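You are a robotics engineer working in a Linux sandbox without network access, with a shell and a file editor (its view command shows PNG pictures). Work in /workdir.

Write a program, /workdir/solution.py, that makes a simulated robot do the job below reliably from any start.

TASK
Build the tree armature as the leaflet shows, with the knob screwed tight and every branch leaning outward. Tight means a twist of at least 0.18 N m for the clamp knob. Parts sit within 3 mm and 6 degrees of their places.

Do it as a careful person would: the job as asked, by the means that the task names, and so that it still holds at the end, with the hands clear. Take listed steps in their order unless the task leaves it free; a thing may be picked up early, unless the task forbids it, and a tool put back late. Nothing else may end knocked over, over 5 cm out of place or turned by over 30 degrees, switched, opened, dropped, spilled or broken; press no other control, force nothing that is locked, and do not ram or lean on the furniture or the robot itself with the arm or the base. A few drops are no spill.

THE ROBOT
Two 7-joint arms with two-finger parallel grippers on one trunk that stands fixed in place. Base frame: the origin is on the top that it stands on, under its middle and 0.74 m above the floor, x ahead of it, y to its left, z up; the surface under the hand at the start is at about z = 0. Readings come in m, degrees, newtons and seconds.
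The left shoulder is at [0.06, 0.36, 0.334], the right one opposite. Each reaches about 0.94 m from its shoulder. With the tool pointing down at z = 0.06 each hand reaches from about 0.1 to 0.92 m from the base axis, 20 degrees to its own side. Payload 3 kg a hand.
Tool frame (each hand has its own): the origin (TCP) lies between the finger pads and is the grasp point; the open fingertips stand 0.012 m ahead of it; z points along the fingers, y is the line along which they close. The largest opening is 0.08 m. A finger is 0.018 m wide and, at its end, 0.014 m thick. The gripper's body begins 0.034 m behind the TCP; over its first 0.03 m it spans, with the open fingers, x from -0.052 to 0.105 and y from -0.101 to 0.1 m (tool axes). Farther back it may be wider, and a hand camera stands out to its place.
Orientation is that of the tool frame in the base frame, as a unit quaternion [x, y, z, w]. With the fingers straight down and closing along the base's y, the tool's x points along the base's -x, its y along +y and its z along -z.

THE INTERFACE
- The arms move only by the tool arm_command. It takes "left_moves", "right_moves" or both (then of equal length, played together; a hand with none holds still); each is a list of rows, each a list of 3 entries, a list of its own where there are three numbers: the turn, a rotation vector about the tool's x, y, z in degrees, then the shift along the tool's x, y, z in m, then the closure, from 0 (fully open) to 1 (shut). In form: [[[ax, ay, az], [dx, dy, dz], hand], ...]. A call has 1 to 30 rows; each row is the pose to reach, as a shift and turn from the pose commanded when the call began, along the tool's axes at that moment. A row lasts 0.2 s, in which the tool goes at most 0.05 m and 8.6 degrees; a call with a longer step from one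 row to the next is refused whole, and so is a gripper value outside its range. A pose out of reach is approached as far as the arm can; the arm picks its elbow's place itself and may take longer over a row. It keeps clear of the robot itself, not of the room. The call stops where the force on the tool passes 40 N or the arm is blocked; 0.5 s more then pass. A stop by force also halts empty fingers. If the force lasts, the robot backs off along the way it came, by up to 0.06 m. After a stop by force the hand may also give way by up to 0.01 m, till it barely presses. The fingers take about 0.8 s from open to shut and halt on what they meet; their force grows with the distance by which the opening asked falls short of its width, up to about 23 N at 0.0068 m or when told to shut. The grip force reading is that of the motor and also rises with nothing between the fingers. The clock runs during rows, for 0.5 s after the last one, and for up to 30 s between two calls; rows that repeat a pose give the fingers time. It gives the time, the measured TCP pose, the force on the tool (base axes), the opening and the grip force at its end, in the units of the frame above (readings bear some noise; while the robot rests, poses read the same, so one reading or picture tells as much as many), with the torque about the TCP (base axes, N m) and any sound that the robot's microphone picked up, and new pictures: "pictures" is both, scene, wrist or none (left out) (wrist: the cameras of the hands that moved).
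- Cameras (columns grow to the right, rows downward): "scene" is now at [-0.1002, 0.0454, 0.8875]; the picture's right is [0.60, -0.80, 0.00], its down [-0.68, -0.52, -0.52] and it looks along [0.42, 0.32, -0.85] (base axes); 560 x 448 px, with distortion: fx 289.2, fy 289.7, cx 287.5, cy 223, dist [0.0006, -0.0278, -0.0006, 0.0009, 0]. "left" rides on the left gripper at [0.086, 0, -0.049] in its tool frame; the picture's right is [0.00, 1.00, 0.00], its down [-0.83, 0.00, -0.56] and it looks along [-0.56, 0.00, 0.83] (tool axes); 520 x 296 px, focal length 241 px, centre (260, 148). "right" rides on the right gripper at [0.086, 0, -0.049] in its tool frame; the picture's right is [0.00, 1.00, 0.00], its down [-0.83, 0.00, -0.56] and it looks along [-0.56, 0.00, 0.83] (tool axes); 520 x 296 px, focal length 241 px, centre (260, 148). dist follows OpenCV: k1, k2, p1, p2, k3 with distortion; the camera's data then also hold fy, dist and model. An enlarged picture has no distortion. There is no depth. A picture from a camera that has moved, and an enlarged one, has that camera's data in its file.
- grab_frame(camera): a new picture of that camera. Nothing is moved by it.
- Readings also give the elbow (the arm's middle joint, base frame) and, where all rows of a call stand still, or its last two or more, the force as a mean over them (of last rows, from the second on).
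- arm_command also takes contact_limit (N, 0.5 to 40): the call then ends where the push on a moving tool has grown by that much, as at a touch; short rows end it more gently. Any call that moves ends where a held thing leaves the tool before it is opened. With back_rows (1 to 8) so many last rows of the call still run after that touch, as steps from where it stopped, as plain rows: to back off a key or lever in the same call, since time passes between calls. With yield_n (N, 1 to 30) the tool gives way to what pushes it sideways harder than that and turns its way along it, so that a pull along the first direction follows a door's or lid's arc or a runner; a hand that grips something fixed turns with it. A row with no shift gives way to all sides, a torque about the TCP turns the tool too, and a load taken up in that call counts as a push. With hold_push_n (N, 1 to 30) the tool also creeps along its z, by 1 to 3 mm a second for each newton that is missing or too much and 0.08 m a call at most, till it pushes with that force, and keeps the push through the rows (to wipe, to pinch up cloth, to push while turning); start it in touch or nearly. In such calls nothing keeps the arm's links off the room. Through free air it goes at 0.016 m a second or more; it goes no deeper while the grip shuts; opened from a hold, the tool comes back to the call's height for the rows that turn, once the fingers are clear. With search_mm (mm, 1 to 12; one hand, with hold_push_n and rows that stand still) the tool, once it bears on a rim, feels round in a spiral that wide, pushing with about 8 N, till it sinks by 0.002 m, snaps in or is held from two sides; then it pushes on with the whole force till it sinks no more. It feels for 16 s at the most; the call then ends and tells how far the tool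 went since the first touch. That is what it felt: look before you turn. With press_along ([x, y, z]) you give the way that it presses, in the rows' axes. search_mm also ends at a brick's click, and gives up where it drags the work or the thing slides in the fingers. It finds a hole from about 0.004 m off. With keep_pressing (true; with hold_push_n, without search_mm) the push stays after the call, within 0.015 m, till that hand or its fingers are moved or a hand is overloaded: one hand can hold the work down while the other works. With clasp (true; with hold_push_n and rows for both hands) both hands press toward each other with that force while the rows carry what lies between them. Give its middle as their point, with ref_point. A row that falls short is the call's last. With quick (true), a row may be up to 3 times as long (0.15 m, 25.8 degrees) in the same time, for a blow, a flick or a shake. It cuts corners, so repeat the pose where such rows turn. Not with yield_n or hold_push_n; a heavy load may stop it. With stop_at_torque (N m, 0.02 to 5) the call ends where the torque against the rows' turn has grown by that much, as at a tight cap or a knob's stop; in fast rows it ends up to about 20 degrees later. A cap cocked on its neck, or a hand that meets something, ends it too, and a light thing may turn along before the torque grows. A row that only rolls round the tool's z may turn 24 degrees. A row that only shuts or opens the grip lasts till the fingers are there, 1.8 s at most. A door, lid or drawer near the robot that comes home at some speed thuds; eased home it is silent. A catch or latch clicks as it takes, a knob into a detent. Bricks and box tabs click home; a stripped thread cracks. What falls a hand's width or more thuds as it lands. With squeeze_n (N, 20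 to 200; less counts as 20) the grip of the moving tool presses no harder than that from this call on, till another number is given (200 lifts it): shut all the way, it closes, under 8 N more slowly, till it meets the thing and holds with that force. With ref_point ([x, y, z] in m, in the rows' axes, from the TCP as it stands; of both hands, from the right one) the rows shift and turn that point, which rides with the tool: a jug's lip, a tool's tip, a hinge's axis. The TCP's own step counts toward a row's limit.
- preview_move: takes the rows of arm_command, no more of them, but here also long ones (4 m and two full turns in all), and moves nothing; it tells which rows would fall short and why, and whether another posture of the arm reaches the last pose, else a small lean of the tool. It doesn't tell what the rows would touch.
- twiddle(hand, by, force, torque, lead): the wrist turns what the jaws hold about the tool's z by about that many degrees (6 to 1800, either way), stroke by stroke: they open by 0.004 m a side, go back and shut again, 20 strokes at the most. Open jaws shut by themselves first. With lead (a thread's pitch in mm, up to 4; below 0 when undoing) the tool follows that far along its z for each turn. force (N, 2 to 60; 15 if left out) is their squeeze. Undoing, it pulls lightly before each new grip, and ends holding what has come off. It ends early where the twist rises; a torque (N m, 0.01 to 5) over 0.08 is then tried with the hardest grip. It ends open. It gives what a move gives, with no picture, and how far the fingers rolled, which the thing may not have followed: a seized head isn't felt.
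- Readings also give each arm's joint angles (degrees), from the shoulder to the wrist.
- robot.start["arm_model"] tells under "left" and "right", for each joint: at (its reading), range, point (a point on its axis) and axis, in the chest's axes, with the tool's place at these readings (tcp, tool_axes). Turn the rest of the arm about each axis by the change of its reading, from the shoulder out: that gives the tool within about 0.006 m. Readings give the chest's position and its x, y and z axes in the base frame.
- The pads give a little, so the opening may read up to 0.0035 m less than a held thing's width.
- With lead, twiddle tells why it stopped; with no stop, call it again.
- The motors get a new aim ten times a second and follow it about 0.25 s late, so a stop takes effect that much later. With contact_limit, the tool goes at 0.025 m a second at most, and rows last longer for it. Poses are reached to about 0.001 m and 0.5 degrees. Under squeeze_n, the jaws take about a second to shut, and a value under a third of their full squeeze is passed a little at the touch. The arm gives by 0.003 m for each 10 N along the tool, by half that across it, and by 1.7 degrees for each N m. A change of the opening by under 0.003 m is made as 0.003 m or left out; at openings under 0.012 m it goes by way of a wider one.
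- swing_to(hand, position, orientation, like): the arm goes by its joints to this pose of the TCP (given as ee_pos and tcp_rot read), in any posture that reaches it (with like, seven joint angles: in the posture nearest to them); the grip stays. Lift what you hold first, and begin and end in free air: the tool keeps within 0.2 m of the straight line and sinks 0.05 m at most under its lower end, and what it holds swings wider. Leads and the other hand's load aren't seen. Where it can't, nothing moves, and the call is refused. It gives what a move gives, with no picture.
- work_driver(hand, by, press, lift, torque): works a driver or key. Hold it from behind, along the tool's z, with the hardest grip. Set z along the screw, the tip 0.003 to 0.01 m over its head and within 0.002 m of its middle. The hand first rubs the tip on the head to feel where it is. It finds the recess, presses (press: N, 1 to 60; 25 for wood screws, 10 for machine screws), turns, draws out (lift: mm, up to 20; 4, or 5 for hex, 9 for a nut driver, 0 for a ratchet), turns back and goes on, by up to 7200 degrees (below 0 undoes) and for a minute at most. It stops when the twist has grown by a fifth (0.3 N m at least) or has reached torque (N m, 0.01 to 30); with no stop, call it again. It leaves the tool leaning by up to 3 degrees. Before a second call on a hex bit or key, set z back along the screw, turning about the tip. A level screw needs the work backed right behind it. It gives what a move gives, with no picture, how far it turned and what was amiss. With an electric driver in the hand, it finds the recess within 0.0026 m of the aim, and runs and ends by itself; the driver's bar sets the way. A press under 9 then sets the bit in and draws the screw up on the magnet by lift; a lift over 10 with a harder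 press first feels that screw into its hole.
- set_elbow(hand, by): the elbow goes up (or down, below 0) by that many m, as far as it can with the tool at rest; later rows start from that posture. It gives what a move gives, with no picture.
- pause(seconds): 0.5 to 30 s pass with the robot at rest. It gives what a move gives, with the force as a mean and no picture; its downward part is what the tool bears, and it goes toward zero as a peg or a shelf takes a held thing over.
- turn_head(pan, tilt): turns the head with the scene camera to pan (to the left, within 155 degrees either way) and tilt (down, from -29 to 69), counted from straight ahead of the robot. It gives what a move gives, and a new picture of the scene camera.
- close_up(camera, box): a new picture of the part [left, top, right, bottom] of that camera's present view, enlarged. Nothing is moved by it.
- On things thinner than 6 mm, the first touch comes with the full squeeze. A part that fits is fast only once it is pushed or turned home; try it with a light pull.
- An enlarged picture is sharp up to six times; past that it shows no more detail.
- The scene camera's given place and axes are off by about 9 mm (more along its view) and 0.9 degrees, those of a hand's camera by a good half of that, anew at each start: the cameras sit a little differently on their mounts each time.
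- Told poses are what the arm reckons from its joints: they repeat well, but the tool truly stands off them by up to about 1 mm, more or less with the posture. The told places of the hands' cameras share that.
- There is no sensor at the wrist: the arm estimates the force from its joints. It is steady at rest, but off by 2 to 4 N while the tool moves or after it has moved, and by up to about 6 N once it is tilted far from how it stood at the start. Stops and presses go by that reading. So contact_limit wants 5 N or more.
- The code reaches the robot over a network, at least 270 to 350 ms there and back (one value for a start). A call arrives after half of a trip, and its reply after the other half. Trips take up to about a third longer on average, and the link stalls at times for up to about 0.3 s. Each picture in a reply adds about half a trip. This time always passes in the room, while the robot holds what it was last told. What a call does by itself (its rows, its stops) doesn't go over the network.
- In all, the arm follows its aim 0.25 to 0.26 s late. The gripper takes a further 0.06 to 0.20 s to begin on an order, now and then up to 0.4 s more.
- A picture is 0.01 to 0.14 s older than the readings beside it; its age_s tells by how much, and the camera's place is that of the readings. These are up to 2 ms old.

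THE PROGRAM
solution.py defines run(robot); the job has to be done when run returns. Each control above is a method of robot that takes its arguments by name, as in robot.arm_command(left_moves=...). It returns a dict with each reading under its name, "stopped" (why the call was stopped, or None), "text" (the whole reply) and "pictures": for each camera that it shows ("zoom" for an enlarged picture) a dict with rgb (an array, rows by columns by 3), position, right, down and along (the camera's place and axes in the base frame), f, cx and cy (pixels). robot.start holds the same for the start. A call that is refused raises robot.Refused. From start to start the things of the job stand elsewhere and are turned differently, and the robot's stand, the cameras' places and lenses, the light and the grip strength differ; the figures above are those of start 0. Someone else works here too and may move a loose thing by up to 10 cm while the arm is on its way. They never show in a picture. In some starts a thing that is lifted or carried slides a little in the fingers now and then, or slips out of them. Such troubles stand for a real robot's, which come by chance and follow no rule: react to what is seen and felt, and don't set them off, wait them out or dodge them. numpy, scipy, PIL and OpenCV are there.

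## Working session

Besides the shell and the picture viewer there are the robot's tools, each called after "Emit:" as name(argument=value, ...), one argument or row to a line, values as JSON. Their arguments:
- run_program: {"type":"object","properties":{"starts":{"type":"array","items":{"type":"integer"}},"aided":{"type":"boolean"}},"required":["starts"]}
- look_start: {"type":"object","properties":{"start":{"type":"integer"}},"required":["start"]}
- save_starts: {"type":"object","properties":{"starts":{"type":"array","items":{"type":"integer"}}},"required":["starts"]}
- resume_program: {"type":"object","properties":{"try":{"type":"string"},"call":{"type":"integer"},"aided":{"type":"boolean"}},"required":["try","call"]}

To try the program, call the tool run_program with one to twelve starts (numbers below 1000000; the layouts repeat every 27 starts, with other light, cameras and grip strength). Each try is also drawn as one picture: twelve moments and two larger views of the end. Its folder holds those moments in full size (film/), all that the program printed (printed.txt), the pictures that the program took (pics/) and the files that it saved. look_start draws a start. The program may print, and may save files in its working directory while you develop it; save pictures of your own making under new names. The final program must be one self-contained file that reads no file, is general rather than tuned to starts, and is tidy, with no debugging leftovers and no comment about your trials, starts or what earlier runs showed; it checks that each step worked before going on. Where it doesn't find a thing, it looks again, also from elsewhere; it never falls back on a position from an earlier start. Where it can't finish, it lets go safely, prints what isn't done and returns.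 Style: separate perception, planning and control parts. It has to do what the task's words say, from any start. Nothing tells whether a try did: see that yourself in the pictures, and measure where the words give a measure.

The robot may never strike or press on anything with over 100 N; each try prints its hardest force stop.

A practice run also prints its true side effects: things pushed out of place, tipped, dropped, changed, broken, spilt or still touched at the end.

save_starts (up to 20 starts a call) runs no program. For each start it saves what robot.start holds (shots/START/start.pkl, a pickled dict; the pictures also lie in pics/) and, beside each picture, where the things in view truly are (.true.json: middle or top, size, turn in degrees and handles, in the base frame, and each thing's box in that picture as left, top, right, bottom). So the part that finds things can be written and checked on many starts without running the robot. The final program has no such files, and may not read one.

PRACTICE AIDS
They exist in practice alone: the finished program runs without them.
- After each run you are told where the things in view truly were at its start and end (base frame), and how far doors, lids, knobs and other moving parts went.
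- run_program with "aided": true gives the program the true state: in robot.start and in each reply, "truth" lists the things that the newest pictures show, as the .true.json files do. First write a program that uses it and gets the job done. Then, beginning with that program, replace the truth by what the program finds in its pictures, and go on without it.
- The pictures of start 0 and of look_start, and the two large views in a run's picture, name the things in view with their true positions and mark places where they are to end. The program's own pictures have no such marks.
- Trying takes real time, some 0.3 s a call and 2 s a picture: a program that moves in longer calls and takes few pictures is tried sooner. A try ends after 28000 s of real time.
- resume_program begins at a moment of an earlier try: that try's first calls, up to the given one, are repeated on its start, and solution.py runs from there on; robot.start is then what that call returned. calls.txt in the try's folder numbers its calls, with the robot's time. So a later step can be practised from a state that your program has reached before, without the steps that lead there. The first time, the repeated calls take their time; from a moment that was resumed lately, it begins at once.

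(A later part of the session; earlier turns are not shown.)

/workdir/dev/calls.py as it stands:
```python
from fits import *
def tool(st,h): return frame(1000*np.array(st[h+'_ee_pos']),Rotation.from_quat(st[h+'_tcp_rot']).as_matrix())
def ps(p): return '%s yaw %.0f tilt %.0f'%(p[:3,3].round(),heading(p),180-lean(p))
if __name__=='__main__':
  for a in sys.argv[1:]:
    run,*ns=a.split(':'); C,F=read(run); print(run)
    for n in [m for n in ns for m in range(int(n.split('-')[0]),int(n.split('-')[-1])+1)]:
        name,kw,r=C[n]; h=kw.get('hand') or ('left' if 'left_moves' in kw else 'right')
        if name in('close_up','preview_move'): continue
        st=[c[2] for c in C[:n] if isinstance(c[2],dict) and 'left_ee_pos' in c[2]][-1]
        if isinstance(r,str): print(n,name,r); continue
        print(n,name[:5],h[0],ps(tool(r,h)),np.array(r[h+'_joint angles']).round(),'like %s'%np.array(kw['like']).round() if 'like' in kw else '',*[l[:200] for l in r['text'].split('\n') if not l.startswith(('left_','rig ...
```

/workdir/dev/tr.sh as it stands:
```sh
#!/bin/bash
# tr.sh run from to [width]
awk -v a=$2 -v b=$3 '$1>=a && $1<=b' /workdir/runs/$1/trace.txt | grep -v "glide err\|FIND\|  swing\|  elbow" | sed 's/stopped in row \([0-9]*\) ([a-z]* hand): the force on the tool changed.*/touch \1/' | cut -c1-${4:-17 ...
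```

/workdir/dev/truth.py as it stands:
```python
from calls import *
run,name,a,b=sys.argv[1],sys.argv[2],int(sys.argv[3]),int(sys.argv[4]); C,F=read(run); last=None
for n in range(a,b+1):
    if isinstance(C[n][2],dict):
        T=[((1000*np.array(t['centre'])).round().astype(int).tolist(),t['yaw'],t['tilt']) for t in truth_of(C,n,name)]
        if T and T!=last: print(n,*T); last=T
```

View /workdir/tmp/m.png

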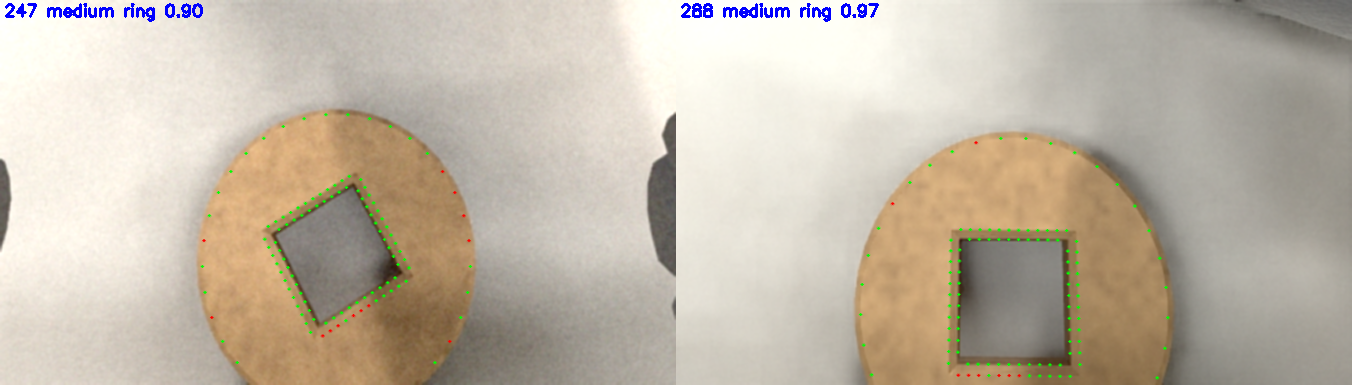

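```bash
cd /workdir/dev; ./tr.sh 022_start87 100 300 200; python truth.py 022_start87 "large ring" 200 330 | head -20
```

```text
113 214s RECOVER post 3 [316.4 558.3  10.5] lean 93 ['0.86/540 [316. 558.  10.]', '0.86/524 [316. 558.  10.]', '0.85/522 [316. 558.  10.]', '0.85/527 [316. 558.  10.]'] 18s
119 241s   fit  post 0.88/139 [ 0.3 -0.6  0.6 -0.1 -0.  -0. ] at [256.2 512.7  14.9] 
119 241s   verified post True [317.7 557.9  11. ] lean 93
121 254s   feel err [  0.5   0.5 -14.5  -0.    0.    0.1] at [308.7 551.9  32. ] F [0.3 1.7 3. ] w 29.0 touch 16
121 254s TROUBLE reach the fingers did not get round the post
137 280s RECOVER post 3 [316.7 558.4  11.2] lean 93 ['0.88/539 [317. 558.  11.]', '0.87/541 [317. 558.  11.]', '0.87/544 [317. 558.  11.]', '0.87/538 [317. 558.  12.]'] 33s
143 315s   fit  post 0.90/123 [ 0.4 -0.1  0.3  0.  -0.   0. ] at [255.7 512.9  14.8] 
143 315s   verified post True [317.2 558.   10.8] lean 93
150 356s   fit  post 0.91/135 [-0.2 -0.1  0.4 -0.   0.   0. ] at [256.  512.9  15.1] 
150 356s   verified post True [317.5 558.   11.2] lean 93
154 390s   fit  post 0.95/135 [ 0.2 -0.2  0.1 -0.  -0.   0. ] at [256.1 512.9  15.1] 
154 390s   verified post True [317.6 558.   11.1] lean 93
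158 424s   fit  post 0.90/135 [ 0.  -0.1 -0.4  0.  -0.   0. ] at [256.  512.7  15.2] 
158 424s   verified post True [317.5 557.9  11.3] lean 93
160 440s   feel err [  3.6  -0.6 -15.4  -0.4  -0.1   0.1] at [284.9 533.2  34.1] F [-2.   0.4  6.6] w 33.0 touch 15
160 440s TROUBLE reach the fingers did not get round the post
176 466s RECOVER post 3 False ['0.88/545 [317. 558.  11.]', '0.88/545 [317. 558.  11.]', '0.87/545 [317. 558.  11.]', '0.87/545 [317. 558.  11.]'] 12s
181 490s RECOVER post 4 [317.  558.2  11.2] lean 93 ['0.86/713 [317. 558.  11.]', '0.86/713 [317. 558.  11.]', '0.86/713 [317. 558.  11.]', '0.86/713 [317. 558.  11.]'] 15s
187 523s   fit  post 0.91/123 [-0.1 -0.5  0.  -0.  -0.  -0. ] at [255.8 512.6  14.7] 
187 523s   verified post True [317.4 557.7  10.7] lean 93
189 535s   feel err [-0.  -0.1  0.2  0.1  0.2 -0.2] at [308.6 551.2  19.1] F [ 1.6 -0.9  0.6] w 29.0 
189 535s REACH post left tilt 12 yaw -144 cost 14.3 [-131.6  -42.4  121.5  159.6  117.8   32.   -81.5]
190 537s   grip True at [308.7 551.1  19.1] F [ 1.1 -1.8  2.2] w 15.8 21.3
197 554s   feel err [-1.   0.2 -1.7  0.  -0.1 -0.2] at [271.7 693.9  19.5] F [0.3 0.7 4.5] w 15.8 
199 558s SET DOWN post [280.  700.   11.2]
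199 558s MADE ROOM post
205 569s   fit  post 0.96/53 [-1.2  0.1 -0.1  0.   0.5 -0. ] at [219.3 653.7  15.4] 
211 581s   fit  post 0.86/126 [-0.3  0.3  0.6 -0.   0.2 -0. ] at [219.9 653.8  15.6] 
213 590s   feel err [-0.4 -0.2 -0.1  0.   0.2  0.2] at [304.3 717.5  18. ] F [0.  1.5 1.6] w 28.8 
213 590s REACH post left tilt 18 yaw -143 cost 4.4 [-49.   26.3  -4.9 135.7  -5.   35.7 -12.4]
214 592s   grip True at [304.2 717.5  18. ] F [-0.2  1.3  1.7] w 15.8 20.9
216 596s   no direct swing left [-46.3  -8.7  -6.8 127.4  -6.   78.8 -13.9] [  -4.1  -27.7    6.4  150.4   74.1   91.9 -125. ] [0.  0.  0.  0.  2.4 8.2 9.7 5.2 0.  0. ]
227 609s   fit held post 0.87/60 [-0.  -0.4  3.2  0.1 -0.6  0.1] at [382.3 133.1  75.2] 
229 614s   feel err [-20.    0.2  -5.5  -0.1   0.1   0.1] at [386.4 147.3 149.4] F [-1.1  3.1  3.1] w 15.8 touch 9
230 616s INSERT post False ((0, 0),) tilt 74 [ 0.3  0.5 49.7  0.1 -0.1  0. ]
234 618s   fit held post 0.88/65 [-0.1 -0.   0.7 -0.  -0.6 -0.1] at [383.5 135.7  76. ] 
236 623s   feel err [-19.5   0.   -5.8  -0.   -0.1  -0.3] at [386.4 148.2 149.2] F [-1.1  4.2  2.9] w 15.8 touch 9
237 624s INSERT post False ((0, 0),) tilt 74 [-1.6  0.6 50.1  0.   0.4 -0. ]
241 626s   fit held post 0.85/65 [ 0.  -0.  -0.1 -0.  -0.4 -0. ] at [383.  137.2  77.1] 
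243 631s   feel err [-19.5   0.2  -6.   -0.1  -0.2   0. ] at [387.8 147.9 149.2] F [-1.4  4.4  3.2] w 15.8 touch 9
244 633s INSERT post False ((1.2, 0),) tilt 73 [ 0.7  0.5 49.9  0.1 -0.1  0.1]
248 635s   fit held post 0.89/65 [ 0.1 -0.  -0.8 -0.1 -0.3 -0. ] at [383.2 137.4  76.5] 
250 641s   feel err [-1.  -0.  -0.7  0.3  0.3  0.3] at [385.2 147.9 129.8] F [-2.3  2.   4.3] w 15.8 touch 12
250 641s INSERT post True ((-1.2, 0),) tilt 73 [-1.   0.9 -2.9  0.3 -0.2 -0.4]
255 646s   fit  post 0.77/35 [-0.1 -0.  -0.3  1.1 -0.5 -0.7] at [383.7 137.   26.2] 
255 646s MOUNTED post wall 2288
265 668s   fit  large ring 0.91/145 [ 0.9 -0.8  0.7  0.  -0.  89.4] at [178.9  26.7   0.7] 
267 678s   feel err [-0.4  0.1  0.1  0.  -0.1  0.1] at [179.1  26.9  20.3] F [0.2 0.8 0.9] w 76.0 
267 678s REACH large ring right tilt 30 yaw -160 cost 0.4 [ 66.9  25.5   0.1 137.2  32.   43.4  18.6]
268 680s   grip False at [179.   26.8  20.4] F [0.  0.8 0.9] w 0.0 15.9
268 680s TROUBLE take the grip missed the large ring
274 691s NOWAY left inf [128.9  26.7 320. ]
291 718s RECOVER large ring 3 [167.7 114.5   8. ] lean 0 ['0.89/447 [168. 114.   8.]', '0.88/447 [168. 114.   8.]', '0.88/447 [168. 114.   8.]', '0.88/447 [168. 114.   8.]'] 10s
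200 ([178, 27, 8], -100.0, 0)
267 ([168, 114, 8], -98.0, 0)
304 ([168, 115, 8], -98.0, 0)
305 ([168, 114, 88], -98.0, 0)
306 ([189, 67, 312], -98.0, 0)
307 ([380, 135, 312], -102.0, 1)
308 ([380, 135, 313], -102.0, 1)
309 ([381, 135, 235], -104.0, 2)
310 ([381, 135, 236], -104.0, 2)
313 ([379, 133, 234], -102.0, 3)
314 ([380, 134, 174], -102.0, 3)
315 ([380, 134, 234], -102.0, 3)
316 ([379, 134, 234], -102.0, 3)
317 ([379, 133, 234], -102.0, 3)
321 ([377, 128, 235], -102.0, 4)
322 ([379, 131, 185], -102.0, 5)
323 ([378, 131, 235], -102.0, 4)
325 ([377, 128, 235], -102.0, 5)
329 ([373, 122, 233], -102.0, 6)
330 ([375, 127, 185], -102.0, 7)
```

```bash
cd /workdir; wc -l src/*; cat src/a_geometry.py src/b_models.py
```

```text
    85 src/a_geometry.py
   341 src/b_models.py
   177 src/c2_scene.py
   457 src/c_perception.py
    81 src/d1_kinematics.py
   390 src/d2_planner.py
   152 src/e_control.py
   357 src/f_job.py
  2040 total
"""Builds the tree armature: post, rings, hubs, spacer, knob and branches.

Lengths are in mm and poses are 4 x 4 matrices in the base frame. The file has
six parts: geometry, models, perception, planning, control and the job itself.
"""
import functools
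import itertools

import cv2
import numpy as np
from scipy.spatial.transform import Rotation

X, Y, Z = np.eye(3)


# ------------------------------------------------------------------ geometry

def first(pair):
    return pair[0]


def frame(position=(0, 0, 0), rotation=np.eye(3)):
    pose = np.zeros(np.shape(position)[:-1] + (4, 4)) + np.eye(4)
    pose[..., :3, :3], pose[..., :3, 3] = rotation, position
    return pose


def shift(x=0.0, y=0.0, z=0.0):
    return frame((x, y, z))


def turn(axis, degrees):
    return frame(rotation=spin(axis, np.radians(degrees)))


def spin(axis, angle):
    """Rotation matrices about one axis, for one angle or an array of them (radians)."""
    cross = np.cross(np.eye(3), axis)
    angle = np.asarray(angle)[..., None, None]
    return np.eye(3) + np.sin(angle) * cross + (1 - np.cos(angle)) * (cross @ cross)


def inverse(pose):
    return np.linalg.inv(pose)


def apply(pose, points):
    return np.asarray(points) @ pose[:3, :3].T + pose[:3, 3]


def unit(vectors):
    return vectors / np.maximum(np.linalg.norm(vectors, axis=-1, keepdims=True), 1e-9)


def nudge(step):
    """The pose change for a shift (mm) and a rotation vector (degrees), or for several such rows."""
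    return frame(step[..., :3], Rotation.from_rotvec(step[..., 3:], degrees=True).as_matrix())


def difference(start, goal):
    """Shift and rotation vector that lead from one pose to another, in the first one's axes."""
    change = inverse(start) @ goal
    return np.r_[change[:3, 3], Rotation.from_matrix(change[:3, :3]).as_rotvec(degrees=True)]


def distance(a, b):
    return np.linalg.norm(a[:3, 3] - b[:3, 3])


def raised(pose, height):
    return shift(z=height) @ pose


def heading(pose):
    return np.degrees(np.arctan2(pose[1, 0], pose[0, 0]))


def lean(pose):
    return np.degrees(np.arccos(np.clip(pose[2, 2], -1, 1)))


def pointing_down(x, y, z, yaw):
    """A tool pose with the fingers down and the camera towards the given direction."""
    return shift(x, y, z) @ turn(Z, yaw) @ turn(X, 180)


# -------------------------------------------------------------------- models

def rectangle(length, width):
    return np.array([(1, 1), (-1, 1), (-1, -1), (1, -1)]) * (length / 2, width / 2)


def circle(diameter, count=36):
    angles = np.arange(count) * 2 * np.pi / count
    return np.c_[np.cos(angles), np.sin(angles)] * diameter / 2


def level(outline, z):
    return np.c_[outline, np.full(len(outline), z)]


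class Shape:
    """Convex solids, and sample points along the edges that a camera can see.

    A row of `samples` holds a point, the edge's direction, the normals of the two faces
    that meet there and the point at which its visibility is tested. A smooth edge lies
    on a round wall and shows only where it is the outline. Each counts up to a range.
    """

    def __init__(self, spacing=2.5):
        self.spacing, self.range = spacing, np.inf
        self.samples, self.smooth, self.ranges = np.zeros((0, 5, 3)), np.zeros(0, bool), np.zeros(0)
        self.planes, self.first_planes, self.solids = np.zeros((0, 4)), [], []
        self.corners, self.middle, self.radius = np.zeros((0, 3)), np.zeros(3), 0.0

    def edge(self, a, b, one, other, smooth=False, offset=0):
        count = max(1, round(np.linalg.norm(b - a) / self.spacing) - 1)
        points = np.linspace(a, b, count + 2)[1:-1]
        rows = np.stack(np.broadcast_arrays(points, unit(b - a), one, other, points + offset), 1)
        self.samples = np.concatenate([self.samples, rows])
        self.smooth, self.ranges = np.r_[self.smooth, [smooth] * count], np.r_[self.ranges, [self.range] * count]

    def prism(self, outline, low, high, place=np.eye(4), edges=('foot', 'wall', 'top'), solid=True):
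        foot, top = apply(place, level(outline, low)), apply(place, level(outline, high))
        up = place[:3, 2]
        walls = unit(np.cross(np.roll(foot, -1, 0) - foot, up))
        for i in range(len(outline)):
            if 'foot' in edges:
                self.edge(foot[i - 1], foot[i], walls[i - 1], -up)
            if 'top' in edges:
                self.edge(top[i - 1], top[i], walls[i - 1], up)
            if 'wall' in edges:
                self.edge(foot[i], top[i], walls[i - 1], walls[i], smooth=len(outline) > 8)
        if solid:
            self.solid(foot, top)
        return self

    def solid(self, foot, top):
        up = unit(top[0] - foot[0])
        normals = np.vstack([unit(np.cross(np.roll(foot, -1, 0) - foot, up)), up, -up])
        self.first_planes.append(len(self.planes))
        self.planes = np.vstack([self.planes, np.c_[normals, (normals * np.vstack([foot, top[0], foot[0]])).sum(1)]])
        self.solids.append(np.vstack([foot, top]))
        self.corners = np.vstack(self.solids)
        self.middle = (self.corners.min(0) + self.corners.max(0)) / 2
        self.radius = np.linalg.norm(self.corners - self.middle, axis=1).max()

    def join(self, other, place):
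        samples = other.samples @ place[:3, :3].T
        samples[:, ::4] += place[:3, 3]
        self.samples = np.concatenate([self.samples, samples])
        self.smooth, self.ranges = np.r_[self.smooth, other.smooth], np.r_[self.ranges, other.ranges]
        for corners in other.solids:
            self.solid(*np.split(apply(place, corners), 2))

    def hole(self, mouth, z, bore=None, depth=0.0, up=Z):
        """The rim of a hole in the face at height z and, below it, the end of its chamfer."""
        rim = level(mouth, z)
        for i in range(len(rim)):
            self.edge(rim[i - 1], rim[i], up, up)
            if bore is not None:
                inner = level(bore, z - depth * up[2])
                self.edge(inner[i - 1], inner[i], up, up, offset=depth * up)
        return self

    def socket(self, outer, mouth, bore, low, high, at=(0, 0)):
        self.prism(rectangle(outer, outer) + at, low, high)
        return self.hole(rectangle(mouth, mouth) + at, high, rectangle(bore, bore) + at, (mouth - bore) / 2)

    def gap(self, points):
        """About how far points lie outside the nearest solid."""
        heights = points @ self.planes[:, :3].T - self.planes[:, 3]
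        return np.maximum.reduceat(heights, self.first_planes, axis=1).min(1)

    def hides(self, points, eye):
        """Which points are hidden from the eye by one of the solids."""
        inside = self.planes[:, 3] - 0.15 - points @ self.planes[:, :3].T
        slope = unit(eye - points) @ self.planes[:, :3].T
        reach = inside / np.where(np.abs(slope) < 1e-9, 1e-9, slope)
        enter = np.maximum.reduceat(np.where(slope < 0, reach, -np.inf), self.first_planes, axis=1)
        leave = np.minimum.reduceat(np.where(slope < 0, np.inf, reach), self.first_planes, axis=1)
        ahead = enter < np.linalg.norm(eye - points, axis=1)[:, None]
        return ((enter < leave) & (leave > 0.3) & ahead).any(1)

    def shown_to(self, eye):
        """Which of the edge samples an eye can see."""
        points, _, one, other, probes = np.moveaxis(self.samples, 1, 0)
        facing = [((eye - points) * normal).sum(1) > 0 for normal in (one, other)]
        shown = np.where(self.smooth, facing[0] != facing[1], facing[0] | facing[1])
        shown &= np.linalg.norm(eye - points, axis=1) < self.ranges
        shown[shown] = ~self.hides(probes[shown], eye)
        return shown


class Kind:
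    """A sort of thing: its shape, how it is spotted from above and how it is gripped.

    `inside` and `outside` are points that do and don't show its colour. It looks the same
    after a turn by `symmetry` degrees. `rests` are the turns in which it lies after a fall.
    """

    def __init__(self, shape, colour=None, inside=(), outside=(), symmetry=360, grips=(), rests=(np.eye(4),)):
        self.shape, self.colour, self.symmetry, self.grips = shape, colour, symmetry, grips
        self.inside, self.outside = np.array(inside, float), np.array(outside, float)
        self.rests = [raised(rest, -apply(rest, shape.corners)[:, 2].min(initial=0)) for rest in rests]

    def resting(self, pose):
        """The pose of resting on the table that is nearest to a pose."""
        rests = [rest @ turn(Z, angle) for rest in self.rests for angle in range(0, 360, self.symmetry or 360)]
        rest = max(rests, key=lambda rest: rest[2, :3] @ pose[2, :3])
        rest = turn(Z, heading(pose @ inverse(rest))) @ rest
        return shift(*(apply(pose, self.shape.middle) - apply(rest, self.shape.middle))[:2]) @ rest

    def settled(self, pose, tolerance=4):
        """The pose made exact if it is about one of resting on the table, else None."""
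        rest, corners = self.resting(pose), self.shape.corners
        return rest if np.abs(apply(pose, corners) - apply(rest, corners)).max() < tolerance else None


def opening_for(width):
    return min(2 * width, width + 18, 80)


class Grip:
    """A tool pose in a thing's frame, the thing's width there, a price for choosing it
    and the jaws' opening round it. Caught askew, the thing may be wider by `spread`."""

    def __init__(self, pose, width, cost=0.0, opening=None, spread=0.0):
        self.pose, self.width, self.cost, self.spread = pose, width, cost, spread
        self.opening = opening or opening_for(width)

    def variant(self, tilt, narrow):
        """The grip leaning about its closing line, with the fingertips no deeper than before."""
        lift = 12 * np.cos(np.radians(tilt)) + 9 * abs(np.sin(np.radians(tilt))) - 12
        cost = self.cost + (tilt / 22) ** 2 + (tilt < 0) + 2 * narrow
        opening = self.width + self.spread + 7 if narrow else self.opening
        return Grip(self.pose @ shift(z=-lift) @ turn(Y, tilt), self.width, cost, opening, self.spread)


def grips_round(z, width, step, first=0, cost=0.0):
    return [Grip(pointing_down(0, 0, z, yaw), width, cost) for yaw in range(first, 360, step)]


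def side_grips(place, width, cost=0.0):
    """Grips for a square rod that has fallen over, from each of its sides."""
    return [Grip(place @ turn(Z, side) @ frame((0, 14 + extra - width / 2, 0), np.c_[-Z, X, -Y]),
                 width, 3.5 + cost + extra, width + 13) for side in range(0, 360, 90) for extra in (0, 2)]


def square_ring(side):
    corners = rectangle(side, side)
    return np.vstack([corners, (corners + np.roll(corners, 1, 0)) / 2])


def make_board():
    shape = Shape(7).prism(rectangle(169.4, 169.4), 0, 20).prism(rectangle(90, 90), 20, 24, edges=('top',))
    shape.spacing = 2.5
    shape.socket(25.6, 19.6, 16.3, 24, 45)
    inside = np.vstack([square_ring(110), square_ring(155)])
    outside = np.vstack([square_ring(70), square_ring(205)])
    return Kind(shape, 'wood', level(inside, 20), level(outside, 20), 90, grips_round(44, 25.6, 90))


def make_post():
    square = rectangle(15.7, 15.7)
    shape = Shape().prism(square, 0, 20.2).prism(rectangle(28, 28), 20.2, 24.2)
    shape.prism(circle(8, 12), 141.2, 152.8, edges=('wall', 'top'))
    shape.prism(square, 24.2, 141.2, edges=('top',))
    shape.spacing = 5
    shape.prism(square, 24.2, 141.2, edges=('wall',), solid=False)
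    grips = grips_round(125, 16, 90)
    for z, cost in ((105, 0), (125, 1), (65, 2)):
        grips += side_grips(shift(z=z), 16, cost)
    return Kind(shape, 'grey', np.outer(range(5, 140, 10), Z), symmetry=90, grips=grips, rests=[turn(Y, 93)])


def make_ring(diameter):
    shape = Shape().prism(circle(diameter), 1, 15, edges=('foot', 'wall')).hole(circle(diameter - 2), 16)
    shape.spacing = 1.5
    shape.hole(rectangle(19.2, 19.2), 16, rectangle(16.6, 16.6), 1.3)
    inside, outside = circle(diameter - 7, 16), np.vstack([circle(diameter + 10, 16), circle(4, 6)])
    return Kind(shape, 'brown', level(inside, 16), level(outside, 16), 90, grips_round(17, diameter, 30))


def make_hub(colour, count, radius, grips):
    shape = Shape().socket(26, 19.2, 16.6, 0, 20)
    inside = [square_ring(22)]
    for at in circle(2 * radius, count):
        shape.socket(18, 12.5, 10, 0, 20, at)
        arm = rectangle(radius - 22, 10) + (radius / 2 + 2, 0)
        shape.prism(arm, 0, 13.5, turn(Z, np.degrees(np.arctan2(at[1], at[0]))), ('top',) if count > 2 else ())
        inside += [square_ring(14) + at, [at * 0.55]]
    inside = np.vstack(inside)
    around = np.vstack([circle(size, 24) for size in (44, 64, 84, 2 * radius + 36)])
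    outside = around[np.abs(shape.gap(level(around, 10)) - 12) < 6]
    return Kind(shape, colour, level(inside, 18), level(outside, 18), 360 // count, grips)


def make_spacer():
    shape = Shape().socket(24, 19.2, 16.6, 0, 30)
    shape.hole(rectangle(19.2, 19.2), 0, rectangle(16.6, 16.6), 1.3, -Z)
    inside = np.vstack([square_ring(18), square_ring(8)])
    grips = grips_round(24, 24, 90) + side_grips(shift(z=20), 24)
    return Kind(shape, 'dark', level(inside, 26), level(circle(46, 16), 26), 90, grips, [np.eye(4), turn(Y, 90)])


def make_knob():
    shape = Shape().prism(circle(22.5, 24), 0, 8, edges=('foot', 'wall')).prism(circle(30), 8, 20)
    shape.hole(circle(8, 16), 20)
    inside = np.vstack([circle(23, 12), circle(10, 4)])
    return Kind(shape, 'dark', level(inside, 16), level(circle(44, 16), 16), 0, grips_round(19, 30, 30))


def make_branch(pieces, holds):
    """A square rod that bends towards +x; a piece is its length and its angle from upright.

    Standing, it is gripped from above at a hold (x, z and the camera's side); lying, from the side that is up.
    """
    shape, start, inside = Shape(), np.zeros(3), []
    grips = [Grip(pointing_down(x, 0, z, yaw), 9, 0 if yaw else 2) for x, z, yaw in holds]
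    for i, (length, angle) in enumerate(pieces):
        place = frame(start) @ turn(Y, angle)
        shape.spacing = 1.3
        shape.prism(rectangle(9, 9), 0, length, place, ('foot',) * (i == 0) + ('top',) * (i == len(pieces) - 1))
        shape.spacing = 3
        shape.prism(rectangle(9, 9), 0, length, place, ('wall',), solid=False)
        start = apply(place, length * Z)
        inside += [apply(place, share * length * Z) for share in (0.1, 0.3, 0.5, 0.7, 0.9)]
        grips += side_grips(place @ shift(z=length - 17), 9, 0 if i else 2)
    shape.spacing, shape.range = 1, 170
    shape.prism(rectangle(9, 9), 0, 1, edges=('foot',), solid=False)
    return Kind(shape, 'grey', inside, grips=grips, rests=[turn(X, 90), turn(X, -90)])


def make_holder():
    shape = Shape(7).prism(rectangle(280, 73), 0, 22)
    along = np.arange(-130, 131, 20)
    inside = [(u, v) for u in along for v in (-28, 28)]
    outside = [(u, v) for u in along for v in (-50, 50)] + [(u, v) for u in (-152, 152) for v in range(-25, 26, 10)]
    return Kind(shape, 'brown', level(inside, 22), level(outside, 22), 180)


def make_leaflet():
    """A sheet on a stand, facing -y. It is spotted by the boards that are printed on it."""
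    sheet = shift(y=-96.5) @ turn(X, 63)
    shape = Shape(5)
    side = np.array([(-96.5, 0), (96.5, 0), (96.5, 200), (40, 268)])
    shape.prism(side, -210, 210, frame(rotation=np.c_[Y, Z, X]), edges=())
    shape.prism(rectangle(420, 297) + (0, 148.5), -1, 0, sheet, ('top',), solid=False)
    for patch in ([(112, 29), (188, 29), (188, 106), (112, 106)], [(5, 44), (59, 20), (97, 52), (48, 73)],
                  [(-198, 191), (-143, 169), (-102, 200), (-158, 222)]):
        shape.prism(np.array(patch), -1, 0, sheet, ('top',), solid=False)
    inside = {40: (-160, -70, -28, 25, 78, 122, 178), 92: (122, 135, 165, 178), 174: (-75, -22, 22, 78, 124, 172)}
    outside = {40: (-105, -3, 103, 198), 92: (-180, -120, -95, -5, 10, 95, 198), 174: (-195, -102, 0, 103, 195)}
    inside, outside = (apply(sheet, [(u, v, 0) for v in rows for u in rows[v]]) for rows in (inside, outside))
    return Kind(shape, 'wood', inside, outside)


def make_fingers(opening):
    """The two fingers in the tool's frame, a little oversize."""
    shape = Shape()
    for side in (1, -1):
        for width, thick, out, low, high in ((20, 16, 7.5, -13, 13), (24, 20, 16, -36, -10)):
            shape.prism(rectangle(width, thick) + (0, side * (opening / 2 + out)), low, high, edges=())
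    return shape


BOARD, HOLDER, LEAFLET, POST = make_board(), make_holder(), make_leaflet(), make_post()
RINGS = [make_ring(diameter) for diameter in (58, 48, 38)]
FOUR_WAY_HUB = make_hub('green', 4, 43, grips_round(18, 36.5, 90, 45))
TWO_WAY_HUB = make_hub('yellow', 2, 26, grips_round(18, 26, 180) + grips_round(18, 70, 180, 90, cost=2))
SPACER, KNOB = make_spacer(), make_knob()
LONG_BRANCH = make_branch([(43, 0), (45.5, 58), (39, 29)], holds=[(12, 50, 0), (49, 86, 180)])
SHORT_BRANCH = make_branch([(43, 0), (40.4, 40)], holds=[(10, 55, 0), (12, 57.5, 180)])


class Thing:
    """One thing. It rides with its carrier, if it has one. Its pose is None while unknown.

    `missed_at` are the poses in which it was missed since it was last gripped, `likely` those
    in which it may end if it slips, and `views` the pictures in which it was found again.
    """

    def __init__(self, name, kind, carrier=None, local=None):
        self.name, self.kind, self.shape = name, kind, kind.shape
        self.carrier, self.local = carrier, local
        self.missed_at, self.likely, self.views = [], [], []

    @property
    def pose(self):
        if self.carrier is None:
            return self.local
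        return None if self.carrier.pose is None else self.carrier.pose @ self.local

    @pose.setter
    def pose(self, pose):
        self.local = pose if self.carrier is None else inverse(self.carrier.pose) @ pose

    @property
    def middle(self):
        return apply(self.pose, self.shape.middle)

    @property
    def corners(self):
        return apply(self.pose, self.shape.corners)

    @property
    def root(self):
        """The thing on the table that this one stands on, or itself."""
        return self.carrier.root if isinstance(self.carrier, Thing) else self

    def rides_on(self, other):
        return self is other or (isinstance(self.carrier, Thing) and self.carrier.rides_on(other))

    def hand_to(self, carrier):
        pose, self.carrier = self.pose, carrier
        self.pose = pose

    def lose(self):
        if self.pose is not None:
            self.missed_at.append(self.pose)
            self.carrier = self.local = None

    def gap(self, points):
        return self.shape.gap(apply(inverse(self.pose), points))
```

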